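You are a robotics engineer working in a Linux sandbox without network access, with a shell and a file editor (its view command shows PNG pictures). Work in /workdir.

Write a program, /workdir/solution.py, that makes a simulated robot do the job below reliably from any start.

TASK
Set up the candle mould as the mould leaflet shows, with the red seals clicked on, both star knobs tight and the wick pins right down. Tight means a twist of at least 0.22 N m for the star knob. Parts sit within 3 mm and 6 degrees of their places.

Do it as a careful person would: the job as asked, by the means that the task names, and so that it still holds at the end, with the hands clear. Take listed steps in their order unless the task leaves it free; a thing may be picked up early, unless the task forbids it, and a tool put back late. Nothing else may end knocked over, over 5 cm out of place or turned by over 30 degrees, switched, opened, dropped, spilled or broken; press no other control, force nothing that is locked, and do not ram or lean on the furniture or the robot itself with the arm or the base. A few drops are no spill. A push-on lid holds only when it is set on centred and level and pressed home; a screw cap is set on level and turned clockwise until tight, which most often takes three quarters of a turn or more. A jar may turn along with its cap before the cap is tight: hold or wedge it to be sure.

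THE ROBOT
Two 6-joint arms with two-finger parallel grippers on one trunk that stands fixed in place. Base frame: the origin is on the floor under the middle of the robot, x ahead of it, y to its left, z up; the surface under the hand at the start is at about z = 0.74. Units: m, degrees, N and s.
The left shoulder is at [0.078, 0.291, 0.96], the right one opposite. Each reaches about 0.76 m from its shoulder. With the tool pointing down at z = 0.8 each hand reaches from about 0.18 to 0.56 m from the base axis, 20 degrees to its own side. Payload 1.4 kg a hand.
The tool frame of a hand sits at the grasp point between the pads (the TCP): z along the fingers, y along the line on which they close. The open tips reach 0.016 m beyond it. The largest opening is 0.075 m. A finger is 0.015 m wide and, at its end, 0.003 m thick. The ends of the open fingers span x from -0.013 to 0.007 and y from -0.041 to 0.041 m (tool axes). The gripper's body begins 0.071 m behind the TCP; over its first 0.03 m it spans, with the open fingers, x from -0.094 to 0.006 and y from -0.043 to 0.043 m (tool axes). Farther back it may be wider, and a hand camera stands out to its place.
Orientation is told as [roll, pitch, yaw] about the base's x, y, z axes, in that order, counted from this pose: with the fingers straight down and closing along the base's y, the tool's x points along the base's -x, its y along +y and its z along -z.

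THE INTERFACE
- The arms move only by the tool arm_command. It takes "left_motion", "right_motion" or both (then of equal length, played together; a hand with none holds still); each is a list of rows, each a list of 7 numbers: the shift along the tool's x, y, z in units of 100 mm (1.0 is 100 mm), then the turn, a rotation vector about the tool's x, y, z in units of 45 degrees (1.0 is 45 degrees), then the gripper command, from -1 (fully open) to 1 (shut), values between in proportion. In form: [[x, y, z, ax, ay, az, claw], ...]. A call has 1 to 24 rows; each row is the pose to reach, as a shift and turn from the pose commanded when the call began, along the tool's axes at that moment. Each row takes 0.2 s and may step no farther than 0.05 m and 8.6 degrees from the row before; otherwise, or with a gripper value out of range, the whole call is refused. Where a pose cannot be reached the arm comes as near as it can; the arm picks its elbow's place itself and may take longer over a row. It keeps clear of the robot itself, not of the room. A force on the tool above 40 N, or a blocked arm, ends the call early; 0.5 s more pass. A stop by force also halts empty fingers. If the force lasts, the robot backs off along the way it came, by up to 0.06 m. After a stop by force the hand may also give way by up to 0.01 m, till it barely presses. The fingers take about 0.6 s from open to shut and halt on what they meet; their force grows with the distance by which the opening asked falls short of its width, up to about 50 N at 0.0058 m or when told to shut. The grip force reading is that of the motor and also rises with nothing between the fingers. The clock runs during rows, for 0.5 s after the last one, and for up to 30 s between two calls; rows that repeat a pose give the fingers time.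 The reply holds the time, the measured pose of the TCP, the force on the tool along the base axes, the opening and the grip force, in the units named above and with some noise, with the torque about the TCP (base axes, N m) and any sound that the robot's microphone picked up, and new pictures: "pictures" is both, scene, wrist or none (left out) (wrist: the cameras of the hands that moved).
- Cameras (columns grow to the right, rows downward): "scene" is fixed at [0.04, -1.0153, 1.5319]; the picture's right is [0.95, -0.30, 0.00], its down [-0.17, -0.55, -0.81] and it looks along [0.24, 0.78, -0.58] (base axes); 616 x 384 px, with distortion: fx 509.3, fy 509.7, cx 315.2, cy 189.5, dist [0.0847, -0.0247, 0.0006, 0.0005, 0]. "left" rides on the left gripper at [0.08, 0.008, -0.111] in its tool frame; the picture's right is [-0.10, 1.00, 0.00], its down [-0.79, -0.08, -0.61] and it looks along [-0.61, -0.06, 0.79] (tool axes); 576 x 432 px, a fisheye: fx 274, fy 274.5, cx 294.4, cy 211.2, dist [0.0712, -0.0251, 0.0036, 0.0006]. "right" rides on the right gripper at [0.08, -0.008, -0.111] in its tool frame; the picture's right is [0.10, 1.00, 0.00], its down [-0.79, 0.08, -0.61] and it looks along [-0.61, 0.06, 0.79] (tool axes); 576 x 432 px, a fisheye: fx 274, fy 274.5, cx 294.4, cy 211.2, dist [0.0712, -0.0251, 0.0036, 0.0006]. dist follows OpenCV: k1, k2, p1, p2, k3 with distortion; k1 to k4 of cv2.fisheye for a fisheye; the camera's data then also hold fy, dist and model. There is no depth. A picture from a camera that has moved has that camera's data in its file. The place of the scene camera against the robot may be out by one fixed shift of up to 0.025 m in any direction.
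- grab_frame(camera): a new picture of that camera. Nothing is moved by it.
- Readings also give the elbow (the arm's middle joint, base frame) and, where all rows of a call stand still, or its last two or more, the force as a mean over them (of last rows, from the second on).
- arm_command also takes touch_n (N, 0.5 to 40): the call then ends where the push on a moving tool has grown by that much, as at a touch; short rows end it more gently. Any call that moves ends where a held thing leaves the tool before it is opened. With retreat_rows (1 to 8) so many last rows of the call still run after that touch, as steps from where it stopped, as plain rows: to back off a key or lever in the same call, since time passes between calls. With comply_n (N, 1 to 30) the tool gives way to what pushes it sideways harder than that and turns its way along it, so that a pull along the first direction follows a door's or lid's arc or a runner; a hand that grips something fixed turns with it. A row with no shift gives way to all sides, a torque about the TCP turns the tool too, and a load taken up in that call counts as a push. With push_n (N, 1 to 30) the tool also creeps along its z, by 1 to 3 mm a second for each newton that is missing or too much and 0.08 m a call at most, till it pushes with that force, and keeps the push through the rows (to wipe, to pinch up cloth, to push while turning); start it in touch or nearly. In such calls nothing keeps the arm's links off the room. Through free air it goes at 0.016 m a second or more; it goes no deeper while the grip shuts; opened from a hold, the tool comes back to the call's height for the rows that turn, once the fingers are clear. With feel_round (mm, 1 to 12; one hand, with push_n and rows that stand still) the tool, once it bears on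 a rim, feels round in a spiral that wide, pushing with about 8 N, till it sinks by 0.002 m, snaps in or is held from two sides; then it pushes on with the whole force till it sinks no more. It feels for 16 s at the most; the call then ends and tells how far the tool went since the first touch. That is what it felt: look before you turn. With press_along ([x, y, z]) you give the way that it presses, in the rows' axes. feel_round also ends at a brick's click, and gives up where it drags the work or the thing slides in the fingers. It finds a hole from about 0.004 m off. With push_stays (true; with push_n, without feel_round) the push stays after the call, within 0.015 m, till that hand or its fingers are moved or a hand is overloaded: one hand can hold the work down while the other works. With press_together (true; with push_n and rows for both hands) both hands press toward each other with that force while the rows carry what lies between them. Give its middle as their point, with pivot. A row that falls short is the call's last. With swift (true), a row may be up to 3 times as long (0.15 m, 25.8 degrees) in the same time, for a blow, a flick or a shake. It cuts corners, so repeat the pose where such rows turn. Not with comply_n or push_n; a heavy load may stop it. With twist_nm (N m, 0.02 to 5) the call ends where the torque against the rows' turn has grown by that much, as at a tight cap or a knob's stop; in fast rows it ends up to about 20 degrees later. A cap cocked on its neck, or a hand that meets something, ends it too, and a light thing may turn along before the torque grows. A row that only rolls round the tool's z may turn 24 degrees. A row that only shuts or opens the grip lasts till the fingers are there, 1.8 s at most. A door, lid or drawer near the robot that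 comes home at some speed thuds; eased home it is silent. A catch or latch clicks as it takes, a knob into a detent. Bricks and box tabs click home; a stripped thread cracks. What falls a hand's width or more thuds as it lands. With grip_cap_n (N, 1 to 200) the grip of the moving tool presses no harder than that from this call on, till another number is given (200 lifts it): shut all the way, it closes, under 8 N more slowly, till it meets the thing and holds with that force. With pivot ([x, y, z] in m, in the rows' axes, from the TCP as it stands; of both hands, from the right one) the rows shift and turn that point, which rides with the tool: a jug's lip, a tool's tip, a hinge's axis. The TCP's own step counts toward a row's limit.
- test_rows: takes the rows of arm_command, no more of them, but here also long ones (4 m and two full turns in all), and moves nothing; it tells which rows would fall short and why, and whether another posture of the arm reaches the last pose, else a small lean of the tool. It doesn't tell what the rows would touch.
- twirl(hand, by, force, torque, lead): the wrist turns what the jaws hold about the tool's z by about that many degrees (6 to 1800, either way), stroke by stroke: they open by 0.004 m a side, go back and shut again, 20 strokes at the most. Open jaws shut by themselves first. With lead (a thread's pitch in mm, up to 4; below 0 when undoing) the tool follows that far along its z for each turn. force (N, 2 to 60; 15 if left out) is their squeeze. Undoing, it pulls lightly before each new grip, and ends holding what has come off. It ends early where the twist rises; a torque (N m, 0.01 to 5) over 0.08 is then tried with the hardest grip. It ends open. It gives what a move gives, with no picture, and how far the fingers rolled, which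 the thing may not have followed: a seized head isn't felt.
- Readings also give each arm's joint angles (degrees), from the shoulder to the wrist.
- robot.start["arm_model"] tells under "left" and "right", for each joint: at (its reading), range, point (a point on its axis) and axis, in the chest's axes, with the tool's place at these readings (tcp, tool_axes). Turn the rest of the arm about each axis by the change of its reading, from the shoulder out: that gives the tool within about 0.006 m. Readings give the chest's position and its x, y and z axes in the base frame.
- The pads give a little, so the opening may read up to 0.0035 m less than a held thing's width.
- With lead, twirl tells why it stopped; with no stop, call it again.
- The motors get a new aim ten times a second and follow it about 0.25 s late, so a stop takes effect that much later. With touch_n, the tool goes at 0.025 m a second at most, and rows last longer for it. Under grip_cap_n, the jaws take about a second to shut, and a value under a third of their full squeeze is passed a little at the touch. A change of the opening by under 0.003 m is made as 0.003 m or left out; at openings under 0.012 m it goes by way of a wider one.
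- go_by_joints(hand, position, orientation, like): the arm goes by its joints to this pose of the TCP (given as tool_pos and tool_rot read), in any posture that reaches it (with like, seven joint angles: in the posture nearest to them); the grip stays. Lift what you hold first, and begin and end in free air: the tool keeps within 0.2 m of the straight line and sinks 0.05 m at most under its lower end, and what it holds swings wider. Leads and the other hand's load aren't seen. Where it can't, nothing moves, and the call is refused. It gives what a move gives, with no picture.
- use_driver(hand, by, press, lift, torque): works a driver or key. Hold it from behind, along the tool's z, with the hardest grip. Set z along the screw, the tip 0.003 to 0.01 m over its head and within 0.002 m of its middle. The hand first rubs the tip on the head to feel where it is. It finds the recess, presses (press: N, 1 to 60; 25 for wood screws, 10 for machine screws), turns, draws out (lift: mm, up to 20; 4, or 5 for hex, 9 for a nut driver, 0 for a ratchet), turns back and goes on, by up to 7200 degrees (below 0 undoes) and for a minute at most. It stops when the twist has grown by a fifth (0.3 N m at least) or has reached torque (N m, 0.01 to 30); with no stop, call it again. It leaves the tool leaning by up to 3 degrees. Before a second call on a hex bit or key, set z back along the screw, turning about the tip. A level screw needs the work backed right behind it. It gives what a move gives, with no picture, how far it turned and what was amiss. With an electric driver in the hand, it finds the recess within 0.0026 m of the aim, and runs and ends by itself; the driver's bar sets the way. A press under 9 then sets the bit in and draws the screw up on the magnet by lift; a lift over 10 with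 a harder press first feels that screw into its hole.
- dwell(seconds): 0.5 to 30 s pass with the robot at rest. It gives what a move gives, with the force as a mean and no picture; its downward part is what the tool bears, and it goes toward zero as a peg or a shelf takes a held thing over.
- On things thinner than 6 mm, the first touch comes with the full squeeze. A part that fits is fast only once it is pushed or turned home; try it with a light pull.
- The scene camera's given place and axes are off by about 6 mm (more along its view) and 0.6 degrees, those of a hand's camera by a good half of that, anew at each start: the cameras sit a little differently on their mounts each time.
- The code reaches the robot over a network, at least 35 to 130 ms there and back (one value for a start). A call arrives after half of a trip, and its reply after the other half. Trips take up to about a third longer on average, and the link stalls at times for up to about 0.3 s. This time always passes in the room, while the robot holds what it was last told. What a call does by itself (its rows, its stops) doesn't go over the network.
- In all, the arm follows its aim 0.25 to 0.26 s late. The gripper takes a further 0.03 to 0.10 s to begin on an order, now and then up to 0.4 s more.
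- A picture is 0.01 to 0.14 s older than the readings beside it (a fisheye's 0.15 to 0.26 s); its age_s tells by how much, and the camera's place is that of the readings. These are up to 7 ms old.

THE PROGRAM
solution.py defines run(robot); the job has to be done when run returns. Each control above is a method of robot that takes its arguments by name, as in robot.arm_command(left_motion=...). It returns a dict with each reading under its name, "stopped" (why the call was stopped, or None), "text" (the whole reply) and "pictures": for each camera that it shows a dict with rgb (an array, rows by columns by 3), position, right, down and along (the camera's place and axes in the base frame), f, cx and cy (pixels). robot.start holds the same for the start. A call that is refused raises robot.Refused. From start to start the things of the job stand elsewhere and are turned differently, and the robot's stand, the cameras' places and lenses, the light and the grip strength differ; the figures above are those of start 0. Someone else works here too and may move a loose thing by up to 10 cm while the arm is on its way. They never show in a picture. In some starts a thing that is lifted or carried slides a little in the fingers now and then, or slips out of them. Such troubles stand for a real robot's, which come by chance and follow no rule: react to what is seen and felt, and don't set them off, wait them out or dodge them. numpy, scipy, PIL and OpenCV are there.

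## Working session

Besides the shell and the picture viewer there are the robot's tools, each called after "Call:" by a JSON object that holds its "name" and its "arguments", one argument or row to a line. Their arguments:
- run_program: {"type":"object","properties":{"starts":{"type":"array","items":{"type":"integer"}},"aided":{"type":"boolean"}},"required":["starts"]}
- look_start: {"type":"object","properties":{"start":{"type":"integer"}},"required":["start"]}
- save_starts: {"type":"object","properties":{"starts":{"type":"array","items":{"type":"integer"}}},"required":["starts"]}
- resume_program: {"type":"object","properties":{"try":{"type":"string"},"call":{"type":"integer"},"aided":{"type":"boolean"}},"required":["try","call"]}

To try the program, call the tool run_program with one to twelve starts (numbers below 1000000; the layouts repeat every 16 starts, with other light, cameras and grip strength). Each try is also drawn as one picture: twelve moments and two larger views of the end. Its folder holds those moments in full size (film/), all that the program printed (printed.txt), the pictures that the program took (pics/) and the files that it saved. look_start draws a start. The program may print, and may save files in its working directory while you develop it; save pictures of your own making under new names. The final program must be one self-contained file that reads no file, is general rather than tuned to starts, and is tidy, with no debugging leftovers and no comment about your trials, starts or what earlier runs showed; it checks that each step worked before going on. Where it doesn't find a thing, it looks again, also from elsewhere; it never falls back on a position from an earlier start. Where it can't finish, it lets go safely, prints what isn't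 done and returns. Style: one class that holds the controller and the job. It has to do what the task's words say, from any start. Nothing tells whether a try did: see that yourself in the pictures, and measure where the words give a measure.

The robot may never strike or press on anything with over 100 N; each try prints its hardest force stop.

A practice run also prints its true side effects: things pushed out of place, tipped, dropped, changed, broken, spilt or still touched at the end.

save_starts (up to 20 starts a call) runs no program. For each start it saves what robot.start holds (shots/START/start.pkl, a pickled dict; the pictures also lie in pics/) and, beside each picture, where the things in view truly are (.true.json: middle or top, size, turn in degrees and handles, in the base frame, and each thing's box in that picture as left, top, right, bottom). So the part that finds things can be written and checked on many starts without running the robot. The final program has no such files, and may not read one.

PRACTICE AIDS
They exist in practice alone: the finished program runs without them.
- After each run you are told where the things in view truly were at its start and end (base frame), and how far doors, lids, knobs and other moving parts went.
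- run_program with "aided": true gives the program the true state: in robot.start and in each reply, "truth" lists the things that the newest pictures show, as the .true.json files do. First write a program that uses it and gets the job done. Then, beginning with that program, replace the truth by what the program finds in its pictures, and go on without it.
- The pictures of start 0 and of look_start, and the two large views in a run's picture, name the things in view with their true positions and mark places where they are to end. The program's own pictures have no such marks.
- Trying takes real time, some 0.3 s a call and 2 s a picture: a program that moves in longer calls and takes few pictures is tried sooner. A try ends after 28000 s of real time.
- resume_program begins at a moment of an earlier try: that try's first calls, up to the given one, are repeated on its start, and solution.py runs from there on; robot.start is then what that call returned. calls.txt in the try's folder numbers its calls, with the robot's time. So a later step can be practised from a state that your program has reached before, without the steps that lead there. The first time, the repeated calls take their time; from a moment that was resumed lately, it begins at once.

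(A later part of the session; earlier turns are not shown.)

```bash
cd /workdir && sed -n 1,400p src/c_job.py
```

```text
# ---------------------------------------------------------------- the controller and the job

SAFE_HEIGHT = 0.155
OVERSHOOT = 10 * MM
SQUEEZE = 60
RETRIES = 5
PATIENCE = 16
STROKE = 23
# The twist read at a knob includes the wrist's friction, so both lie well above the 0.22 N m asked for.
TWIST_AIM, TWIST_ENOUGH = 0.42, 0.32
DABS = [np.zeros(3)] + [turn(a * DEG * Z) @ (0.7 * DEG * X) for a in (0, 180, 60, 240, 120, 300)]
TILTS = range(0, 41, 5)
PAD = np.array([-3 * MM, 0, 10 * MM])
# Places to look at, from the base (ahead, toward the arm's own side), and the hand's turn for each.
SURVEY = ((0, 0, 0), (0, -0.03, -70), (0.08, 0.08, -30), (0.02, 0.2, -65), (0.1, 0.27, 0), (-0.04, 0.34, -30),
          (-0.14, 0.22, 10), (-0.14, 0.02, 0), (0, 0.03, 70))
AROUND = [np.array([x, y, 0]) for x in (-0.13, 0, 0.12) for y in (-0.3, -0.18, -0.06, 0.06, 0.18, 0.3)]
ORDER = (SEAL, TUBE, PLATE, KNOB, BAR, PIN)


def grasp(shape, tilt):
    """The tool's pose on a part: the pads on its axis, across its width, the tips at the shape's `low`."""
    axes = pointing(90 * DEG if shape.long else 0, tilt)
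    height = shape.low + (TIP - PAD[2]) * np.cos(tilt) + (0.0055 - PAD[0]) * np.sin(tilt)
    return pose(height * Z - axes @ PAD, axes)


def core(part):
    return apply(part.pose, part.shape.core)


def toppled(part):
    return slant(part.pose) > 22 * DEG


def on_table(part):
    return part.pose[2, 3] < part.shape.rest + 7 * MM and not toppled(part)


def upright(part, like=None):
    """The part's pose set level, and on the table if it is near it; turned as the pose `like`, if that is given."""
    x, y, z = part.pose[:3, 3]
    return flat(x, y, part.shape.rest if on_table(part) else z, heading(part.pose if like is None else like))


def gripping(spot, roll, shape, held):
    """The tool's pose at a part that stands at the spot; a hand that is rolled stays higher."""
    return shifted(spot @ pose(axes=turn(roll * Y)), opening(shape) / 2 * abs(roll) * Z) @ inverse(held)


def opening(shape):
    return min(shape.width + 18 * MM, OPEN)


class CandleMould:
    """Drives the two arms and builds the mould. A step that goes wrong raises RuntimeError."""

    def __init__(self, robot):
        self.robot, self.now = robot, robot.start
        self.parts = [Record(shape=BASE, pose=np.eye(4), loose=False)]
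        self.clutter, self.tight = np.zeros((0, 3)), []
        self.oriented, self.doubt = False, None
        self.arms = {}
        for hand in SIDE:
            mount = inverse(self.reading(hand)) @ make_view(self.now["pictures"][hand], hand, OPEN).read
            self.arms[hand] = Record(aim=self.reading(hand), width=OPEN, mount=mount, eye=mount, errors=np.zeros(18),
                                     sights=[], local=np.eye(4), parked=False,
                                     load=None, gripped=None, held=None, tip=None)

    # ------------------------------------------------------------ where the hands are

    def reading(self, hand):
        turn_read = Rotation.from_euler("xyz", self.now[hand + "_tool_rot"], degrees=True)
        return pose(self.now[hand + "_tool_pos"], turn_read.as_matrix() @ DOWN)

    def tool(self, hand, read=None):
        arm = self.arms[hand]
        return arm.local @ hand_pose(hand, arm.errors, joints(hand, self.reading(hand) if read is None else read))

    def angles(self, hand, T):
        arm = self.arms[hand]
        return hand_angles(hand, arm.errors, inverse(arm.local) @ T)

    def ease(self, hand, T):
        return slack(hand, self.angles(hand, T))

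    def shoulder(self, hand):
        return apply(twist(self.arms[hand].errors[:6]) @ inverse(ROUGH_MOULD), arm_root(hand))

    # ------------------------------------------------------------ moving

    def command(self, hand, aims, **options):
        """One call with a row for each of the poses, which are as the robot reads them."""
        arm = self.arms[hand]
        claw = float(np.clip(1 - 2 * arm.width / OPEN, -1, 1))
        steps = [untwist(inverse(arm.aim) @ T) for T in aims]
        rows = [[*(step[:3] / 0.1).tolist(), *(step[3:] / (45 * DEG)).tolist(), claw] for step in steps]
        try:
            self.now = self.robot.arm_command(**{hand + "_motion": rows}, **options)
        except self.robot.Refused as refusal:
            raise RuntimeError(f"a move was refused: {refusal}") from refusal
        arm.aim, arm.parked = aims[-1], False
        if self.now["stopped"] or "push_n" in options or self.lag(hand) > 12 * MM:
            arm.aim = self.reading(hand)
        return not self.now["stopped"]

    def lag(self, hand):
        return np.linalg.norm((self.reading(hand) - self.arms[hand].aim)[:3, 3])

    def move(self, hand, path, step=35 * MM, **options):
        """Follow the poses; False if the robot stopped on the way."""
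        aims = [self.arms[hand].aim]
        for T in path:
            start, end = aims[-1], forward(hand, self.angles(hand, T))
            change = untwist(inverse(start) @ end)
            count = int(max(np.linalg.norm(change[:3]) / step, np.linalg.norm(change[3:]) / (8 * DEG))) + 1
            aims += [blend(start, end, (i + 1) / count) for i in range(count)]
        return all(self.command(hand, aims[i:i + 24], **options) for i in range(1, len(aims), 24))

    def go(self, hand, *path, **options):
        if not self.move(hand, path, **options):
            raise RuntimeError(f"the {hand} arm was stopped: {self.now['stopped']}")

    def catch_up(self, hand):
        """In free air, take most of the joints' lag as lasting, so that the next move makes up for it."""
        arm = self.arms[hand]
        arm.aim = blend(arm.aim, self.reading(hand), 0.6 if self.lag(hand) < 4 * MM else 1)

    def grip(self, hand, width, **options):
        arm = self.arms[hand]
        arm.width = width
        self.command(hand, [arm.aim] * 2, **options)
        return self.now[hand + "_gripper_width"]

    def press(self, hand, force, rows, **options):
        """Press straight down with the force."""
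        along = (self.tool(hand)[:3, :3].T @ -Z).tolist()
        self.command(hand, [self.arms[hand].aim] * rows, push_n=force, press_along=along, **options)

    # ------------------------------------------------------------ planning

    def obstacles(self, without=None):
        carried = [arm.load for arm in self.arms.values()] + [without]
        return np.vstack([self.clutter] + [apply(part.pose, part.shape.points) for part in self.parts
                                           if not any(part is other for other in carried)])

    def bulk(self, width, shape=None, held=None):
        """The solids of a hand and of what it holds, each with its pose on the tool."""
        return [(hand_solids(width) + CAMERA_BODY, np.eye(4))] + ([(shape.solids, held)] if shape else [])

    def lowest(self, T, bulk):
        return min(apply(T @ place, body.corners)[:, 2].min() for solids, place in bulk for body in solids)

    def room(self, T, bulk, points):
        """The distance from the hand to the points that stand higher than its lowest corner."""
        points = points[(points[:, 2] > self.lowest(T, bulk) - MM) & (np.abs(points - T[:3, 3]).max(1) < 0.22)]
        return min(clearance(apply(inverse(T @ place), points), solids) for solids, place in bulk)

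    def leaned(self, hand, T, bulk=None, about=None):
        """T leaned outward as far as the arm needs to reach it, and lifted clear if a bulk is given."""
        about = T[:3, 3] if about is None else about
        axis = np.cross(about - self.shoulder(hand), Z)
        for lean in np.arange(0, 61, 3) * DEG:
            P = turned(T, lean * axis / np.linalg.norm(axis), about)
            if bulk:
                P = shifted(P, max(0, SAFE_HEIGHT - self.lowest(P, bulk)) * Z)
            if self.ease(hand, P) > min(lean, 3 * DEG):
                return P
        return None

    def ascent(self, hand, T, bulk):
        """The way straight up from T to the height at which the hand travels."""
        climb = SAFE_HEIGHT - self.lowest(T, bulk)
        path = [self.leaned(hand, shifted(T, up * Z)) for up in np.arange(0.03, climb - 0.01, 0.03)]
        return path + [self.leaned(hand, T, bulk)]

    def travel(self, hand, goal):
        """Go up, across and down to the goal, clear of all that is known."""
        arm = self.arms[hand]
        arm.local = np.eye(4)
        self.catch_up(hand)
        bulk = self.bulk(self.now[hand + "_gripper_width"], arm.load and arm.load.shape, arm.held)
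        up, down = ([T for T in self.ascent(hand, end, bulk) if T is not None] or [end] for end in (self.tool(hand), goal))
        start, end = self.angles(hand, up[-1]), self.angles(hand, down[-1])
        count = int(np.abs(end - start).max() / (7 * DEG)) + 1
        across, points = [], self.obstacles()
        for share in np.arange(1, count) / count:
            T = hand_pose(hand, arm.errors, start + share * (end - start))
            choices = (self.leaned(hand, shifted(T, lift * Z), bulk) for lift in np.arange(0, 0.13, 0.02))
            across.append(next((P for P in choices if P is not None and self.room(P, bulk, points) > 15 * MM), T))
        self.go(hand, *up, *across, *down[::-1], goal)

    def make_way(self, hand):
        """Park the other hand at its own side."""
        other = next(name for name in SIDE if name != hand)
        if not self.arms[other].parked:
            self.park(other)

    def park(self, hand):
        outward = SIDE[hand] * 50 * DEG
        rest = pose(arm_root(hand) + turn(outward * Z) @ (0.22, 0, 0.06), pointing(outward, 15 * DEG))
        self.travel(hand, hand_pose(hand, self.arms[hand].errors, joints(hand, rest)))
        self.arms[hand].parked = True

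    def strain(self, hand, poses, width):
        """How awkward the tool poses are for the arm; inf if one is out of reach."""
        angles = [self.angles(hand, T) for T in poses]
        ease = min(slack(hand, q, width) for q in angles)
        return max(0, 15 - ease / DEG) ** 2 / 10 + 2 * abs(angles[0][5]) if ease > 0 else np.inf

    def crowding(self, hand, T, shape, points):
        """How tight it is for the hand at T and on its way up, open or shut; inf if it would touch something."""
        bulk = self.bulk(opening(shape)) + [(finger_solids(round(shape.width / MM) - 4), np.eye(4))]
        path = [T, *self.ascent(hand, T, bulk)]
        room = 0 if any(P is None for P in path) else min(self.room(P, bulk, points) for P in path)
        blind = clearance(apply(inverse(T), points), LINE_OF_SIGHT) < 0
        return max(0, 16 - room / MM) ** 2 / 5 + 15 * blind if room > 2.5 * MM else np.inf

    def best_turn(self, hand, part, place, held, seating):
        """Of the part's like turns at the place, the one that suits the hand best, and its cost.

        To reach a long part on the table, the hand may also be rolled about the part's length.
        """
        shape, points = part.shape, self.obstacles(without=part)
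        points = points[np.abs(points - place[:3, 3])[:, :2].max(1) < 0.25]
        up, options = (shape.gap + OVERSHOOT if seating else shape.rise) * Z, []
        rolls = [a * DEG for a in range(-12, 13, 4) if abs(a) * shape.width < 0.25] if shape.long and not seating else [0]
        for i, roll in product(range(shape.symmetry), rolls):
            spot = place @ flat(0, 0, 0, 2 * np.pi * i / shape.symmetry)
            T = gripping(spot, roll, shape, held)
            cost = self.strain(hand, [T, shifted(T, up)], opening(shape)) + 3 * abs(roll) / DEG
            options.append(Record(cost=cost, pose=spot, roll=roll, tool=T))
        best = Record(cost=np.inf, pose=None, roll=0)
        for option in sorted(options, key=lambda option: option.cost):
            if option.cost < best.cost:
                option.cost += self.crowding(hand, option.tool, shape, points)
                best = option if option.cost < best.cost else best
        return best

    def ways(self, part, place, seating=False):
        """For each hand and tilt of the grasp, the best turn of the part at the place."""
        return {(hand, tilt): self.best_turn(hand, part, place, inverse(grasp(part.shape, tilt * DEG)), seating)
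                for hand in SIDE for tilt in TILTS}

    def link(self, part, start, goal, end):
        """The best hand and grasp that serve both where the part is and at the goal."""
        cost, hand, tilt = min((start[key].cost + end[key].cost + key[1], *key) for key in start)
        return Record(cost=cost, hand=hand, held=inverse(grasp(part.shape, tilt * DEG)), part=part,
                      start=start[hand, tilt].pose, roll=start[hand, tilt].roll, goal=goal)

    def plan(self, shape, goals):
        """Which loose part goes next to which goal, and how, so that the rest suit each other too."""
        parts = [part for part in self.known(shape) if part.loose]
        starts = [self.ways(part, part.pose) for part in parts]
        ends = [self.ways(parts[0], goal, seating=True) for goal in goals]
        choices = [[self.link(part, start, goals[i], ends[i]) for part, start, i in zip(parts, starts, order)]
                   for order in permutations(range(len(goals)))]
        best = min(choices, key=lambda plans: sum(min(plan.cost, 1000) for plan in plans))
        return min(best, key=lambda plan: plan.cost)

    def free_places(self, part):
        """Where the part can be set down on the table, the nearest to the mould first; a pin only in its block."""
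        if part.shape is PIN:
            return [part.pose]
        points, extent = self.obstacles(without=part)[:, :2], np.abs(part.shape.points[:, :2]).max(0) + 20 * MM
        yaws = np.arange(0, 180, 45 if part.shape.long else 180) * DEG
        places = [flat(*spot, yaw) for spot in sorted(AROUND, key=np.linalg.norm) for yaw in yaws]
        return [T for T in places if (np.abs((points - T[:2, 3]) @ T[:2, :2]) > extent).any(1).all()]

    def detour(self, part, goal):
        """A plan to a free place from which the part can be brought to the goal."""
        start, end = self.ways(part, part.pose), self.ways(part, goal, seating=True)
        for place in self.free_places(part):
            between = self.ways(part, place, seating=True)
            plan = self.link(part, start, place, between)
            if plan.cost + self.link(part, between, goal, end).cost < np.inf:
                return plan
        raise LookupError(f"no hand can bring the {part.shape.name} to its place")

    # ------------------------------------------------------------ looking

    def look(self, hand):
        """A picture from the hand's camera, once the hand is at rest."""
        arm = self.arms[hand]
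        for _ in range(4):
            before = self.reading(hand)
            self.command(hand, [arm.aim], pictures="wrist")
            if np.linalg.norm((self.reading(hand) - before)[:3, 3]) < 0.7 * MM:
                break
        view = make_view(self.now["pictures"][hand], hand, self.now[hand + "_gripper_width"])
        view.angles = joints(hand, self.reading(hand))
        return self.place_view(view)

    def place_view(self, view):
        arm = self.arms[view.hand]
        view.tool = arm.local @ hand_pose(view.hand, arm.errors, view.angles)
        view.camera = view.tool @ arm.eye
        view.held = [(arm.load.shape.solids, view.tool @ arm.held, 1.5 * MM)] if arm.load else []
        return view

    def blockers(self, without):
        carried = [arm.load for arm in self.arms.values()] + [without]
        return [(part.shape.solids, part.pose, 0.7 * MM) for part in self.parts
                if not any(part is other for other in carried)]

    def learn(self, view, found):
        """Take a sight of the base into the arm's calibration."""
        arm = self.arms[view.hand]
        play = JOINT_PLAY * np.r_[np.cross(self.shoulder(view.hand), Z), Z]
        weights = np.linalg.cholesky(np.linalg.inv(found.covariance + np.diag(ARM_SCATTER ** 2) + np.outer(play, play))).T
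        arm.sights.append(Record(angles=view.angles, camera=inverse(found.pose) @ view.camera, weights=weights))
        arm.errors = calibrate(view.hand, arm.errors, arm.eye, arm.sights)

    def take_bearing(self, view):
        """Correct the hand's pose, for the work at this spot, by the uppermost long part of the mould."""
        arm = self.arms[view.hand]
        arm.local = np.eye(4)
        guide = max((part for part in self.parts if part.shape.long and not part.loose), key=lambda part: part.pose[2, 3])
        narrow, wide = (fit([self.place_view(view)], guide.shape, guide.pose, sigma, None, reaches, self.blockers(guide))
                        for sigma, reaches in ((spread(1.5, 1, 0.25, 0.3), NEAR), (spread(3, 1.5, 0.3, 1), FAR)))
        found = wide if wide.score > narrow.score + 0.03 else narrow
        if found.score < 0.35 and found.seen > 120:
            self.oriented = False
            raise RuntimeError("the mould is not where it was")
        if found.score > 0.5 and found.seen > 60:
            camera = guide.pose @ inverse(found.pose) @ view.camera
            if guide.shape is BASE:
                self.learn(view, found)
            arm.local = camera @ inverse(self.place_view(view).camera)
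        self.place_view(view)

    def viewpoint(self, hand, target, swing, height=0.21):
        """A tool pose that shows the target; the hand is turned by swing from the arm's own direction."""
        toward = target - self.shoulder(hand)
        yaw = np.arctan2(toward[1], toward[0]) + swing
        T = pose(target + turn(yaw * Z) @ (-0.02, 0, height), pointing(yaw))
        return self.leaned(hand, T, self.bulk(OPEN), about=target)

    def tour(self, hand):
        """Pictures of the arm's side of the table; those that show the base also calibrate the arm."""
        arm, views = self.arms[hand], []
        arm.sights = []
        self.make_way(hand)
        self.grip(hand, OPEN)
        for x, y, swing in SURVEY:
            T = self.viewpoint(hand, np.array([x, SIDE[hand] * y, 0]), SIDE[hand] * swing * DEG)
            if T is None:
                continue
            self.travel(hand, T)
            views.append(self.look(hand))
            places = search(views[-1:], BASE.face, (-0.2, 0.2, -0.3, 0.3), 1) if len(arm.sights) < 3 else []
            found = max((self.measure(views[-1:], BASE, guess, spread(12, 12, 3, 3), self.parts[0], FAR)
                         for guess in places + [np.eye(4)]), key=lambda found: found.score)
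            if found.score > 0.6 and found.seen > 150:
                self.learn(views[-1], found)
        if len(arm.sights) < 4:
            raise RuntimeError(f"the {hand} hand does not see the mould base")
        arm.eye = find_fingertips(views, arm.mount)
        arm.errors = calibrate(hand, arm.errors, arm.eye, arm.sights)
        return [self.place_view(view) for view in views]

    def measure(self, views, shape, guess, sigma, part=None, reaches=NEAR):
        """Fit a shape to the views that are nearest to the guess."""
        about = pose(apply(guess, shape.core))
        views = sorted(views, key=lambda view: np.linalg.norm((view.camera - about)[:3, 3]))[:6]
        spins = (-20, 0, 20) if shape is KNOB and abs(guess[2, 2]) > 0.9 else (0,)
        fits = [fit(views, shape, guess @ flat(0, 0, 0, a * DEG), sigma, about, reaches, self.blockers(part)) for a in spins]
        return max(fits, key=lambda found: found.score)

    def known(self, shape):
        return [part for part in self.parts if part.shape is shape]

    def missing(self, shape):
        return (1 if shape is STAND else len(shape.places)) - len(self.known(shape))

    def vacant(self, shape):
        seated = [part.pose for part in self.known(shape) if not part.loose]
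        return [place for place in shape.places if all(abs(T[1, 3] - place[1, 3]) > 20 * MM for T in seated)]

    def find(self, views, shape):
        """Add the missing parts of a shape to those known, as far as the views show them."""
        if shape is PIN:
            guesses = [stand.pose @ flat(0, y * MM, PIN.rest) for stand in self.known(STAND) for y in (-23.5, 23.5)]
        else:
            guesses = search(views, shape.face, WORK_AREA, 4)
        if shape is next((other for other in ORDER if self.vacant(other)), None):
            guesses += self.vacant(shape)
        fits = [self.measure(views, shape, guess, spread(4, 2, 0.3, 8)) for guess in guesses]
        if self.doubt and self.doubt.shape is shape:
            fits.append(self.measure(views, shape, self.doubt.pose, spread(4, 4, 5, 8), None, WIDE))
        if shape.fallen and self.oriented:
            fits += [self.measure(views, shape, guess, spread(5, 5, 4, 10), None, WIDE)
                     for spot in search(views, shape.fallen.face, WORK_AREA, 3) for guess in fallen_poses(shape, spot)]
        for found in sorted(fits, key=lambda found: (0.5 - found.score) * found.seen):
            new = Record(shape=shape, pose=found.pose, loose=True)
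            apart = all(np.linalg.norm(core(part) - core(new)) > 18 * MM for part in self.parts
                        if part.loose or part.shape is shape)
            if self.missing(shape) and apart and found.score > 0.5 and found.seen > 40:
```

```bash
cd /workdir && sed -n 400,730p src/c_job.py; cat dev/harness.py; cat dev/extra.py; cat /tmp/t.py; cat dev/at.py; cat dev/ed.py; cat dev/sh.sh
```

```text
            if self.missing(shape) and apart and found.score > 0.5 and found.seen > 40:
                self.parts.append(new)

    def follow(self, views, part):
        """Measure a loose part anew; False if the views don't show it where it was."""
        guess, sigma = (upright(part), spread(3, 1, 0.3, 4)) if on_table(part) else (part.pose, spread(3, 2, 3, 4))
        found = self.measure(views, part.shape, guess, sigma, part, WIDE)
        if found.score > 0.45:
            part.pose = found.pose
        return found.score > 0.45

    def review(self, views, spot):
        """Forget the part in doubt and the loose parts near the spot that have left their places; find the missing."""
        gone = [part for part in self.parts if part.loose and (
            part is self.doubt or np.linalg.norm((core(part) - spot)[:2]) < 0.12 and not self.follow(views, part))]
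        self.parts = [part for part in self.parts if not any(part is other for other in gone)]
        for shape in (STAND, *ORDER):
            if self.missing(shape):
                self.find(views, shape)

    def survey(self):
        """Calibrate both arms against the mould where it stands, and find the loose parts."""
        self.parts = [part for part in self.parts if not part.loose]
        views = self.tour("right") + self.tour("left")
        self.review(views, np.zeros(3))
        self.clutter, self.oriented, self.doubt = find_clutter(views, self.parts), True, None

    def seek(self, shape, spot):
        """Look from several sides at the spot, then at others, till all parts of the shape are known."""
        for target in [spot * (1, 1, 0), *sorted(AROUND, key=lambda other: np.linalg.norm(other - spot))]:
            hand = min(SIDE, key=lambda hand: np.linalg.norm(target - self.shoulder(hand)))
            self.make_way(hand)
            self.grip(hand, OPEN)
            views = []
            for T in [self.viewpoint(hand, target, swing * DEG) for swing in (-55, 0, 55)]:
                if T is not None:
                    self.travel(hand, T)
                    views.append(self.look(hand))
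            if views:
                self.review(views, target)
            if not self.missing(shape):
                self.doubt = None
                return
        raise LookupError(f"a {shape.name} is not to be found")

    # ------------------------------------------------------------ taking and bringing

    def holds(self, hand):
        return self.arms[hand].load is not None and self.now[hand + "_gripper_width"] > 2 * MM

    def measure_load(self, view, afresh=True):
        """Measure how the part sits in the fingers. A pin's tip is sought afresh only well above its hole."""
        arm = self.arms[view.hand]
        shape, view.held = arm.load.shape, []
        sigma = np.array([1.5 * MM, 0.6 * MM, 1.5 * MM, 0.7 * DEG, 2 * DEG, 1 * DEG])
        found = fit([view], shape, view.tool @ arm.gripped, sigma, view.tool @ pose(PAD), WIDE,
                    self.blockers(None), start=view.tool @ arm.held)
        if found.score < 0.25 or not self.holds(view.hand):
            raise RuntimeError(f"the {shape.name} does not show in the fingers")
        if shape is PIN:
            if arm.tip is not None:
                found.pose = pin_toward(view, found.pose, arm.tip)
            tip = find_pin_tip(view, found.pose) if afresh else None
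            if tip is not None:
                arm.tip, found.pose = tip, pin_toward(view, found.pose, tip)
        arm.held = inverse(view.tool) @ found.pose
        self.place_view(view)

    def take(self, plan):
        """Pick the part up as planned."""
        hand, arm, part, shape = plan.hand, self.arms[plan.hand], plan.part, plan.part.shape
        part.pose, T = plan.start, gripping(plan.start, plan.roll, shape, plan.held)
        self.make_way(hand)
        self.travel(hand, self.ascent(hand, shifted(T, 30 * MM * Z), self.bulk(opening(shape)))[-1])
        self.grip(hand, opening(shape))
        for _ in range(2):
            if not self.follow([self.look(hand)], part):
                raise RuntimeError(f"the {shape.name} is not where it was")
            T = gripping(upright(part, None if shape.long else plan.start), plan.roll, shape, plan.held)
            if self.ease(hand, T) < -1 * DEG:
                raise RuntimeError(f"the {shape.name} is out of this grasp's reach")
            self.catch_up(hand)
            self.go(hand, *self.descent(hand, shifted(T, (shape.top - shape.low + 12 * MM) * Z)), step=20 * MM)
        self.go(hand, shifted(T, 4 * MM * Z), step=5 * MM, touch_n=12)
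        self.catch_up(hand)
        self.go(hand, T, step=2 * MM)
        if not 0.7 * shape.width < self.grip(hand, 0, grip_cap_n=SQUEEZE) < shape.width + 3 * MM:
            raise RuntimeError(f"the fingers missed the {shape.name}")
        arm.load, arm.tip = part, None
        arm.gripped = arm.held = inverse(self.tool(hand)) @ upright(part) @ pose(axes=turn(plan.roll * Y))
        self.go(hand, shifted(T, (shape.rise if on_table(part) else shape.gap) * Z), step=6 * MM)
        self.measure_load(self.look(hand))

    def descent(self, hand, T):
        """The way straight down to T from the hand's height."""
        arm = self.arms[hand]
        path = self.ascent(hand, T, self.bulk(arm.width))[::-1]
        return [P for P in path if P is not None and P[2, 3] < self.tool(hand)[2, 3] - 10 * MM] + [T]

    def bring(self, hand, goal):
        """Lower the held part into its goal, anew if it catches; gives the goal as the part is turned."""
        arm, shape = self.arms[hand], self.arms[hand].load.shape
        goal = self.best_turn(hand, arm.load, goal, arm.held, True).pose
        if goal is None:
            raise RuntimeError(f"the {shape.name} sits too far askew in the fingers")
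        near, high = (shifted(goal, (shape.gap + more) * Z) for more in (0, OVERSHOOT))
        self.travel(hand, high @ inverse(arm.held))
        for _ in range(3 * RETRIES if shape is PIN else RETRIES):
            self.line_up(hand, high, 1.5 * MM if shape is PIN else np.inf, True)
            self.steer(hand, near)
            self.line_up(hand, near, 0.7 * MM, False)
            if any(self.lower(hand, shifted(goal, -2 * MM * Z), 5) < shape.proud + 2 * MM for _ in range(2)):
                return goal
            self.go(hand, high @ inverse(arm.held), step=5 * MM)
        raise RuntimeError(f"the {shape.name} does not go into its place")

    def steer(self, hand, place):
        self.catch_up(hand)
        self.go(hand, place @ inverse(self.arms[hand].held), step=3 * MM)

    def line_up(self, hand, place, within, afresh):
        """Look and correct till the held part is at the place."""
        arm = self.arms[hand]
        for attempt in range(5):
            if attempt:
                self.steer(hand, place)
            view = self.look(hand)
            self.take_bearing(view)
            self.measure_load(view, afresh)
            miss = untwist(inverse(place) @ view.tool @ arm.held)
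            if max(np.linalg.norm(miss[:2]), abs(miss[2]) / 4, np.abs(miss[3:]).max() * 0.07) < within:
                return

    def load_pose(self, hand):
        return self.tool(hand) @ self.arms[hand].held

    def lower(self, hand, place, force, step=3 * MM):
        """Lower the held part to the place, or till it meets the force; gives how far above the place it is."""
        self.move(hand, [place @ inverse(self.arms[hand].held)], step=step, touch_n=force)
        return (self.load_pose(hand) - place)[2, 3]

    def release(self, hand):
        """Let go without pressing, and rise till the fingers are clear of the part."""
        arm = self.arms[hand]
        for _ in range(6):
            force = self.now[hand + "_wrist_force"][2]
            if force > 8:
                self.command(hand, [shifted(arm.aim, (force - 4) / 2 * MM * Z)])
        part = arm.load
        part.pose, arm.load = self.load_pose(hand), None
        self.grip(hand, opening(part.shape))
        self.go(hand, shifted(self.tool(hand), (part.shape.top - part.shape.low + 16 * MM) * Z), step=10 * MM)
        arm.aim = self.reading(hand)
        return part

    def put_down(self, hand, places):
        """Set the held part down at the first of the places that suits the hand."""
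        arm = self.arms[hand]
        turns = (self.best_turn(hand, arm.load, place, arm.held, True).pose for place in places)
        place = next((T for T in turns if T is not None), upright(arm.load))
        self.travel(hand, shifted(place, arm.load.shape.rise * Z) @ inverse(arm.held))
        self.lower(hand, shifted(place, -4 * MM * Z), 5)
        self.release(hand)

    def check(self, hand, part, goal):
        """See that the part sits at its goal; a second look is from a little higher."""
        for _ in range(2):
            view = self.look(hand)
            self.take_bearing(view)
            found = self.measure([view], part.shape, goal, spread(0.6, 3, 2, 2), part, WIDE[1:])
            miss = np.abs(apply(found.pose - goal, part.shape.low * Z))
            if found.score > 0.4 and (miss < (2.5 * MM, 2.5 * MM, 1.6 * MM)).all() and slant(found.pose) < 4.5 * DEG:
                part.pose, part.loose = goal, False
                return
            self.move(hand, [shifted(self.tool(hand), 20 * MM * Z)])
        if part.loose:
            part.pose = found.pose
        raise RuntimeError(f"the {part.shape.name} does not sit right")

    # ------------------------------------------------------------ the star knobs

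    def sweep(self, hand, tilt, knob):
        """The longest run of tool poses, clockwise round the post, through which the hand can turn the knob."""
        bulk, points = self.bulk(opening(KNOB)), self.obstacles(without=knob)
        poses = [knob.pose @ flat(0, 0, 4 * MM, -yaw) @ grasp(KNOB, tilt) for yaw in np.arange(0, 360, 7.5) * DEG]
        free = [self.ease(hand, T) > 4 * DEG and self.room(T, bulk, points) > 3 * MM for T in poses]
        runs = [[T for _, T in run] for ok, run in groupby(zip(free * 2, poses * 2), key=lambda pair: pair[0]) if ok]
        longest = max(runs, key=len, default=[])
        return longest[max(0, len(longest) - STROKE) // 2:][:STROKE]

    def fit_knob(self, knob):
        """Screw the knob down stroke by stroke, with the hand and grasp that give the longest strokes."""
        goal = knob.pose = flat(*knob.pose[:2, 3], KNOB_DOWN)
        sweeps = {(other, tilt): self.sweep(other, tilt * DEG, knob) for other in SIDE for tilt in TILTS}
        hand, tilt = max(sweeps, key=lambda key: len(sweeps[key]) - key[1] / 4 - 2 * self.arms[key[0]].parked)
        arc, above = sweeps[hand, tilt], 30 * MM * Z
        if len(arc) < 5:
            raise RuntimeError("no hand has room to turn the star knob")
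        self.make_way(hand)
        self.travel(hand, shifted(arc[0], above))
        self.grip(hand, opening(KNOB))
        self.take_bearing(self.look(hand))
        self.catch_up(hand)
        self.go(hand, arc[0], step=5 * MM)
        down = tight = False
        for _ in range(STROKE * 20 // len(arc)):
            if self.grip(hand, 0, grip_cap_n=SQUEEZE if down else 35) < KNOB.width - 10 * MM:
                raise RuntimeError("the fingers missed the star knob")
            if down:
                tight = self.tighten(hand, arc)
            down = not down and not self.move(hand, arc[1:], twist_nm=0.2)
            self.grip(hand, opening(KNOB))
            if tight:
                break
            at = np.argmin([np.linalg.norm(T - self.tool(hand)) for T in arc])
            self.go(hand, *arc[at::-1])
        self.go(hand, shifted(self.tool(hand), above), step=10 * MM)
        if not tight:
            raise RuntimeError("the star knob does not come tight")
        self.check(hand, knob, goal)
        self.tight.append(knob)

    def tighten(self, hand, arc):
        """Turn on in small steps while the twist is read; True if the knob has borne enough."""
        torques, borne = [0.0], 0.0
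        for T in [blend(A, B, share) for A, B in zip(arc[:8], arc[1:]) for share in (0.5, 1)]:
            self.go(hand, T, T)
            torques.append(self.now[hand + "_ft_torque"][2])
            borne = max(borne, min(torques[-2:]))
            if borne > TWIST_AIM:
                break
        return borne > TWIST_ENOUGH

    # ------------------------------------------------------------ the job

    def thread(self, hand, goal):
        """Dab the pin's tip round the hole in its seal till it sinks in."""
        for swing in DABS:
            if (self.load_pose(hand) - goal)[2, 3] > 1.4 * MM:
                place = turned(goal, swing, apply(goal, PIN.low * Z))
                self.steer(hand, shifted(place, 7 * MM * Z))
                self.lower(hand, shifted(place, -2 * MM * Z), 5)

    def fit_part(self, hand, goal):
        """Press the held part home, a seal till it clicks, and let go of it."""
        shape = self.arms[hand].load.shape
        if shape is PIN:
            self.thread(hand, goal)
        self.press(hand, shape.push, 12 if shape is SEAL else 6)
        for options in ({}, {"feel_round": 3}):
            if shape is SEAL and not self.now.get("heard"):
                self.press(hand, shape.push, 12, **options)
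        self.check(hand, self.release(hand), goal)

    def install(self, shape):
        """Put one part of this kind in its place, or to where it can be grasped better."""
        plan = self.plan(shape, self.vacant(shape))
        direct = plan.cost < np.inf
        plan = plan if direct else self.detour(plan.part, plan.goal)
        self.doubt = plan.part
        self.take(plan)
        if direct:
            self.fit_part(plan.hand, self.bring(plan.hand, plan.goal))
            self.doubt = None
        else:
            self.put_down(plan.hand, [plan.goal])

    def free_hands(self):
        """After a trouble: set down what a hand still holds, and open the fingers."""
        for hand, arm in self.arms.items():
            if self.holds(hand):
                self.put_down(hand, self.free_places(arm.load))
            elif arm.load:
                arm.load.pose, arm.load = self.load_pose(hand), None
            if arm.width == 0:
                self.grip(hand, min(self.now[hand + "_gripper_width"] + 16 * MM, OPEN))

    def advance(self):
        """Take the next step that the state of the job calls for."""
        shape = next((shape for shape in ORDER if self.vacant(shape)), None)
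        if not self.oriented:
            self.survey()
        elif self.doubt:
            self.seek(self.doubt.shape, self.doubt.pose[:3, 3])
        elif not self.vacant(KNOB) and len(self.tight) < len(POSTS):
            self.fit_knob(self.known(KNOB)[len(self.tight)])
        elif self.missing(shape):
            self.seek(shape, np.zeros(3))
        else:
            self.install(shape)

    def undone(self):
        counts = [(len(self.vacant(shape)), f"{shape.name} to fit") for shape in ORDER]
        counts.append((len(POSTS) - len(self.tight), "star knob to tighten"))
        return ", ".join(f"{count} x {what}" for count, what in counts if count)

    def withdraw(self):
        """Let go of everything, and take both hands out of the way."""
        self.free_hands()
        for hand, arm in self.arms.items():
            if not arm.parked:
                self.park(hand)

    def run(self):
        states = []
        while self.undone() and states.count(self.undone()) < PATIENCE:
            states.append(self.undone())
            try:
                self.free_hands()
                self.advance()
            except RuntimeError as trouble:
                print(f"Trying again: {trouble}.")
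            except LookupError as trouble:
                print(f"Giving up: {trouble}.")
                break
        for _ in range(RETRIES):
            try:
                self.withdraw()
                break
            except RuntimeError as trouble:
                print(f"While withdrawing: {trouble}.")
        print(f"Not done: {self.undone()}." if self.undone() else "The candle mould is set up.")


def run(robot):
    CandleMould(robot).run()


# ================= dev harness (never part of the final file)
import pickle as _pk, os as _os, traceback as _tb, time as _time
REPLAY = None
_LOG, _TXT, _FITS, _JOB = [], [], [], []
def _say(*a): _TXT.append(' '.join(str(x) for x in a))
def _f(a, k=1, n=1): return '[' + ' '.join(f'{x*k:.{n}f}' for x in np.ravel(a)) + ']'
def _six(T): u = untwist(T); return _f(u[:3], 1e3) + _f(u[3:], 1 / DEG)
def _load(folder):
    L = _pk.load(open(folder + '/log.pkl', 'rb'))
    for n, k, o in L:
        for c, p in (o.get('pictures') or {}).items():
            if 'png' in p: p['rgb'] = cv2.imdecode(p['png'], 1)
    return L
_STATES = {}
def _shapes(): return {s.name: s for s in (BASE, SEAL, TUBE, PLATE, KNOB, BAR, PIN, STAND)}
class _P(_pk.Pickler):
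    def persistent_id(s, o): return o.name if isinstance(o, Record) and hasattr(o, 'edges') else None
class _U(_pk.Unpickler):
    def persistent_load(s, n): return _shapes()[n]
import io as _io
def _snap(j):
    b = _io.BytesIO(); _P(b).dump({k: v for k, v in vars(j).items() if k not in ('robot', 'now')}); _STATES[len(_LOG) - 1] = b.getvalue(); _say('   SNAP', len(_LOG) - 1)
def _restore(j, folder, n): vars(j).update(_U(_io.BytesIO(_pk.load(open(f'/workdir/runs/{folder}/states.pkl', 'rb'))[n])).load())
class _Done(BaseException): pass
class _Robot:
    def __init__(s, robot, old=()):
        s.r, s.old, s.base = robot, list(old), np.zeros(3); s.Refused = getattr(robot, 'Refused', Exception)
        s.start = s.old[0][2] if s.old else robot.start; s.keep('start', {}, s.start)
    def keep(s, name, k, o):
        o2 = dict(o); o2['pictures'] = {}
        for c, p in (o.get('pictures') or {}).items():
            p['n'] = len(_LOG); q = {a: b for a, b in p.items() if a != 'rgb'}
            if s.r is not None and 'png' not in q: q['png'] = cv2.imencode('.png', p['rgb'], [cv2.IMWRITE_PNG_COMPRESSION, 1])[1]
            o2['pictures'][c] = q
        _LOG.append((name, k, o2))
    def __getattr__(s, name):
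        def call(**k):
            i = len(_LOG)
            if i < len(s.old):
                o = s.old[i][2]
                if s.old[i][0] != name: _say('DIVERGED', i, name, s.old[i][0]); raise _Done()
            elif s.r is None: raise _Done()
            else: o = getattr(s.r, name)(**k)
            s.keep(name, k, o)
            h = k.get('hand') or ('left' if 'left_motion' in k else 'right')
            if h + '_tool_pos' in o and _JOB:
                j = _JOB[0]; keep = j.now; j.now = o; T = j.tool(h); a = j.arms[h]; j.now = keep
                extra = [l for l in o['text'].split('\n') if l and not l.startswith(('left_', 'right_', 'chest', 'clock', 'left joints allow', 'right joints allow'))]
                opts = {a: (np.round(b, 2).tolist() if not isinstance(b, str) else b) for a, b in k.items() if 'motion' not in a and a not in ('hand', 'pictures')}
                ry = Rotation.from_matrix(T[:3, :3] @ DOWN).as_euler('ZYX')
                _say(f"#{i} {o['clock']:.0f}s {h[0]} {name[:5]}{len(k.get(h + '_motion', []))}{'P' if o.get('pictures') else ''}", opts or '', _f(T[:3, 3], 1e3), _f(ry, 1 / DEG, 0),
                     ('load' + _six(T @ a.held)) if a.load else '', 'F', _f(o[h + '_wrist_force'], 1, 0), _f(o[h + '_ft_torque'], 1, 2), f"w{o[h + '_gripper_width'] * 1e3:.1f} {o[h + '_finger_force']:.0f}N", o['stopped'] or '', ' | '.join(extra)[:300])
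                if o.get('truth'):
                    for t in o['truth']:
                        if t['name'] == 'mould base': s.base = np.array([*t['centre'][:2], .74])
                    for t in o['truth']:
                        if a.load and a.load.shape.name in t['name'] and np.linalg.norm(np.array(t['centre']) - s.base - T[:3, 3]) < .1:
                            _say('      true', t['name'], _f(np.array(t['centre']) - s.base, 1e3, 0), t['yaw'], t['tilt'], 'foot', round(t['foot_top_z'][0] * 1e3 - 740))
            return o
        return call
_mv, _fit, _run = make_view, fit, run
def make_view(picture, hand, width):
    v = _mv(picture, hand, width); v.n = picture.get('n'); v.rgb = picture['rgb']; return v
def fit(views, shape, guess, sigma, about=None, reaches=(5, 3, 2, 1.5), others=(), start=None):
    r = _fit(views, shape, guess, sigma, about, reaches, others, start)
    _FITS.append(Record(views=[Record(**vars(v)) for v in views], shape=shape, r=r, others=others, guess=guess)) if _KEEP else None
    d = r.pose[:3, 3] - guess[:3, 3]
    _say(f'   fit{len(_FITS) - 1 if _KEEP else ""} {shape.name} v{[v.n for v in views]} s{r.score:.2f}/{r.seen} b{r.blur:.1f}', _six(r.pose), 'd', _f(d, 1e3), _f(untwist(r.pose @ inverse(guess))[3:], 1 / DEG))
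    return r
_KEEP = _TRUTH = False
def _wrap(name):
    f = getattr(CandleMould, name)
    def g(s, *a, **k):
        if name == '__init__': _JOB[:] = []
        else: _say('>>', name, *[x.shape.name if hasattr(x, 'loose') else x.name if hasattr(x, 'name') else x for x in a if isinstance(x, str) or hasattr(x, 'loose') or hasattr(x, 'edges')])
        if name in ('plan', 'bring', 'line_up') or name.startswith('fit_'): _snap(s)
        if name == '__init__' and REPLAY:
            s.robot, s.now, s.oriented, s.doubt = a[0], a[0].start, True, None; _JOB.append(s)
            _restore(s, *REPLAY); return globals().get('RESUMED', lambda s: 0)(s)
        try: r = f(s, *a, **k)
        except (RuntimeError, LookupError) as e: _say('!!', name, e); raise
        if name == '__init__': _JOB.append(s)
        if name == 'line_up': _say('   lined', _six(s.load_pose(a[0])))
        if name == 'plan': _say('   plan', r.hand, f'cost {r.cost:.0f}', 'tilt', 180 - round(slant(r.held) / DEG), 'from', _f(r.part.pose[:2, 3], 1e3, 0), 'to', _f(r.goal[:2, 3], 1e3, 0))
        if name == 'survey':
            for p in s.parts: _say('   part', p.shape.name, _six(p.pose))
            for h, a in s.arms.items(): _say('   arm', h, len(a.sights), _f(a.errors[6:12], 1 / DEG), _f(a.errors[12:15], 1e3), _six(a.eye @ inverse(a.mount)))
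        return r
    setattr(CandleMould, name, g)
for _n in list(vars(CandleMould)):
    if _n in ('__init__', 'survey', 'plan', 'take', 'bring', 'release', 'seek', 'install', 'line_up', 'put_down', 'detour', 'review', 'thread') or _n.startswith(('fit_', 'tighten', 'recover', 'relay', 'check')): _wrap(_n)
def run(robot):
    t = _time.process_time()
    try:
        if REPLAY:
            _LOG.extend([('old', {}, {})] * REPLAY[1]); _say('RESUME', REPLAY)
        _run(_Robot(robot))
    except _Done: pass
    except Exception: print(_tb.format_exc()[-300:]); _say(_tb.format_exc())
    finally:
        _say('cpu', _time.process_time() - t)
        _pk.dump(_LOG, open('log.pkl', 'wb')); _pk.dump(_STATES, open('states.pkl', 'wb')); open('log.txt', 'w').write('\n'.join(_TXT) + '\n')
import sys,time;sys.path.insert(0,'/workdir/dev')
from at import *
t=[]
for run,shape,n0 in (('024_start25',KNOB,253),('024_start34',TUBE,112),('023_start17',TUBE,0),('024_start23',SEAL,54),('023_start31',SEAL,0),('024_start23',PIN,560),('024_start36',PIN,418)):
    if n0==0: 
        txt=open(f'/workdir/runs/{run}/log.txt').read().split('\n');i=[k for k,l in enumerate(txt) if l.startswith('>> seek')][-1 if shape is TUBE else 0];n0=int(next(l for l in txt[i:] if l.startswith('#')).split()[0][1:])
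    j,L=state(run,n0)
    for a in j.arms.values(): a.load=None
    j.parts=[p for p in j.parts if not(p.shape is shape and p.loose)]
    ns=pics_after(L,n0,3);V=[view_of(j,L,n) for n in ns];rp._TXT.clear();rp._FITS.clear();rp._KEEP=True;t0=time.time();k=len(j.parts)
    j.find(V,shape);print(run,ns,'%.0fs'%(time.time()-t0),len(rp._FITS),true_of(L,ns[-1],shape.name))
    for p in j.parts[k:]:
        F=next(f for f in rp._FITS if f.r.pose is p.pose)
        alt=sorted([(round(f.r.score,2),f.r.seen,round(slant(f.r.pose)/DEG)) for f in rp._FITS if np.linalg.norm(apply(f.r.pose,shape.core)-core(p))<.02 and f.r.pose[:3,2]@p.pose[:3,2]<.9],reverse=True)[:2]
        print('   found',np.round(apply(p.pose,shape.top/2*Z)*1e3),'slant %.0f az %.0f'%(slant(p.pose)/DEG,np.arctan2(p.pose[1,2],p.pose[0,2])/DEG),'%.2f/%d'%(F.r.score,F.r.seen),'alt',alt)
        if toppled(p): t+=[overlay(F,i,300) for i in range(2)]
    print('   others',sorted([(round(f.r.score,2),f.r.seen) for f in rp._FITS if all(np.linalg.norm(apply(f.r.pose,shape.core)-core(p))>.02 for p in j.known(shape))],reverse=True)[:2])
sheet(t,5)
# at(run, n): job state from the last snapshot before call n, and the view of call n
import sys;sys.path.insert(0,'/workdir/dev')
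from rp import *
import rp
_C={}
def at(run,n,snap=None):
    if run not in _C: _C[run]=(_pk_load(run,'log'),_pk_load(run,'states'))
    L,S=_C[run];j=object.__new__(CandleMould);rp._restore(j,run,snap or max(k for k in S if k<=n));j.now=L[n][2]
    return j,view_of(j,L,n)
def _pk_load(run,f):
    import pickle;return pickle.load(open(f'/workdir/runs/{run}/{f}.pkl','rb'))
def view_of(j,L,n):
    o=L[n][2];keep=getattr(j,"now",None);j.now=o;h=next(c for c in o['pictures'] if c!='scene');p=o['pictures'][h];p['rgb']=cv2.imdecode(p['png'],1);p['n']=n
    v=make_view(p,h,o[h+'_gripper_width']);v.angles=joints(h,j.reading(h));j.now=keep;return j.place_view(v)
def log_of(run): return _C[run][0]
def ov(v,shape,r,others=(),size=400): return overlay(Record(views=[v],shape=shape,r=r,others=others),0,size)
def sheet(t,cols=3,out='/workdir/v/a.png'):
    t=list(t)
    while len(t)%cols: t.append(0*t[0])
    cv2.imwrite(out,np.vstack([np.hstack(t[i:i+cols]) for i in range(0,len(t),cols)]))
six=rp._six
def state(run,n):
    if run not in _C: _C.clear();_C[run]=(_pk_load(run,'log'),_pk_load(run,'states'))
    L,S=_C[run];j=object.__new__(CandleMould);j.oriented,j.doubt=True,None;rp._restore(j,run,max(k for k in S if k<=n));j.now=L[n][2]
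    for a in j.arms.values(): a.local=np.eye(4)
    return j,L
def pics_after(L,n,k=3):
    ns=[i for i in range(n,len(L)) if L[i][2].get('pictures')];ns=[i for i in ns if i+1 not in ns];return ns[:k]
def true_of(L,n,name):
    b=[q for o in L for q in (o[2].get('truth') or []) if q['name']=='mould base'][0]
    return [(np.round((np.array(q['centre'])-[*b['centre'][:2],.74])*1e3).tolist(),q['yaw'],q['tilt']) for q in L[n][2].get('truth') or [] if name in q['name']]
# tiny edit helpers:  from ed import *;  sub('c_job', old, new);  cut('c_job', first_marker, next_marker, new)
import glob
def path(f): return (glob.glob(f'/workdir/src/{f}*.py') or [f'/workdir/dev/{f}.py'])[0]
def sub(f,old,new):
    s=open(path(f)).read();assert s.count(old)==1,(s.count(old),old);open(path(f),'w').write(s.replace(old,new))
def cut(f,a,b,new):
    s=open(path(f)).read();assert s.count(a)==1,(s.count(a),a);i=s.index(a);j=s.index(b,i+1) if b else len(s);open(path(f),'w').write(s[:i]+new+s[j:])
#!/bin/bash
# sh.sh RUN from to : compact log between two calls
awk -v a=$2 -v b=$3 '/^#/{n=substr($1,2)+0} n>=a&&n<=b&&!/SNAP/' /workdir/runs/$1/log.txt | sed -e "s/arm_c/c/; s/  */ /g; s/mould //; s/, 'press_along[^]]*]//; s/stopped in row \([0-9]*\) ([a-z]* hand): the /STOP\1 /; s/; the commanded.*//; s/stops so far.*//; s/ as much as was asked//" | cut -c1-${4:-185}cat: dev/extra.py: No such file or directory
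```

View /workdir/start0/pics/000_scene.png

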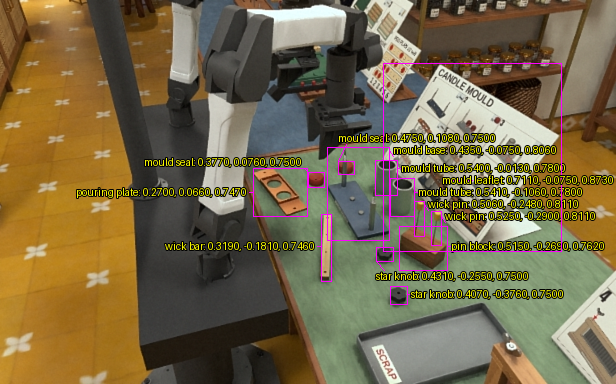

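```bash
cd /workdir && cat dev/rp.py | head -60; nproc; ls runs | tr '\n' ' '; cat dev/sum.sh; cat dev/tr.py
```

```text
# offline replay: from rp import *; replay('005_start0'); show(fit numbers)
import sys
exec(''.join(open('/workdir/'+f).read() for f in('src/a_geo.py','src/b_shapes.py','src/c_job.py','dev/harness.py')))
np.set_printoptions(precision=2,suppress=True,linewidth=200)
def replay(folder,upto=None):
    global _KEEP
    _KEEP=True;_LOG.clear();_TXT.clear();_FITS.clear()
    L=_load('/workdir/runs/'+folder)
    try: _run(_Robot(None,L[:upto+1] if upto else L))
    except _Done: pass
    except RuntimeError as e: print('RuntimeError',e)
    open('/workdir/v/replay.txt','w').write('\n'.join(_TXT)+'\n');return _JOB[0]
def overlay(F,i=0,size=520,pad=25):
    v=F.views[i];e=visible_edges(v,F.shape,F.r.pose,F.others);u=project(v,apply(inverse(v.camera)@F.r.pose,e[:,:3] if len(e) else F.shape.points))
    c=(u.min(0)+u.max(0))/2;h=(u.max(0)-u.min(0)).max()/2+pad;s=size/(2*h)
    im=cv2.warpAffine(v.rgb[...,::-1],np.array([[s,0,size/2-s*c[0]],[0,s,size/2-s*c[1]]]),(size,size),flags=cv2.INTER_CUBIC)
    if len(e):
        q,n,w=match_edges(v,inverse(v.camera)@F.r.pose,e,1.5);good=(abs(((u-q)*n).sum(1))<.9)&(w>.5)
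        for p,g in zip(u,good): cv2.circle(im,tuple(np.round((p-c)*s+size/2).astype(int)),1,(255,255,0) if g else (255,0,255),-1)
    cv2.putText(im,f'{v.n} {F.shape.name} {F.r.score:.2f}',(4,16),0,.55,(0,255,255),1);return im
def show(nums,cols=3,size=520,out='/workdir/v/a.png'):
    t=[overlay(_FITS[n],0,size) if np.isscalar(n) else overlay(_FITS[n[0]],n[1],size) for n in nums]
    while len(t)%cols: t.append(0*t[0])
    cv2.imwrite(out,np.vstack([np.hstack(t[i:i+cols]) for i in range(0,len(t),cols)]))
def fits(): return _FITS
if __name__=='__main__':
    replay(sys.argv[1],int(sys.argv[2]) if len(sys.argv)>2 else None)
    if len(sys.argv)>3: show(eval(sys.argv[3]))
2
002_start4 003_start0 004_start0 004_start4 004_start7 004_start9 005_start0 006_start0 007_start0 008_start0 009_start0 010_start0 011_start0 012_start0 013_start0 014_start0 015_start0 015_start5 016_start3 017_start3 018_start5 019_start5 020_start5 021_start5 022_start16 022_start18 022_start31 023_start17 023_start18 023_start19 023_start20 023_start22 023_start31 024_start21 024_start23 024_start24 024_start25 024_start26 024_start27 024_start28 024_start29 024_start30 024_start33 024_start34 024_start36 #!/bin/bash
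# short digest of a run
awk '/^>> (install|recover|seek|put_down|detour|fit_knob)|!!|^   plan|heard|left the|slid|Traceback|Error/{print substr($0,1,(/^#/?14:130)), (/^#/?substr($0,length($0)-90):"")} /^>> check/{c=1;next} c&&/fit /{l=l "\n" substr($0,1,120)} c&&/^>>|^cpu/{print "  check" l; c=0;l=""}' /workdir/runs/$1/log.txt
# tr.py RUN name [from to]: changes in the true poses of things with that name
import sys,pickle,numpy as np
L=pickle.load(open(f'/workdir/runs/{sys.argv[1]}/log.pkl','rb'));seen=[];a,b=(map(int,sys.argv[3:5]) if len(sys.argv)>3 else (0,9999))
B=next(np.array([*t['centre'][:2],.74]) for n,k,o in L for t in o.get('truth') or [] if t['name']=='mould base') if any(t['name']=='mould base' for n,k,o in L for t in o.get('truth') or []) else np.zeros(3)
for i,(n,k,o) in enumerate(L):
    for t in o.get('truth') or []:
        if sys.argv[2] in t['name']:
            key=np.r_[(np.array(t['centre'])-B)*1e3,t['tilt']]
            if all(abs(key-s).max()>(0.5 if 'base' in t['name'] else 1.5) for s in seen):
                seen.append(key)
                if a<=i<=b: print(i,f"{o['clock']:.0f}s",t['name'],key.round().astype(int),t['yaw'])
```

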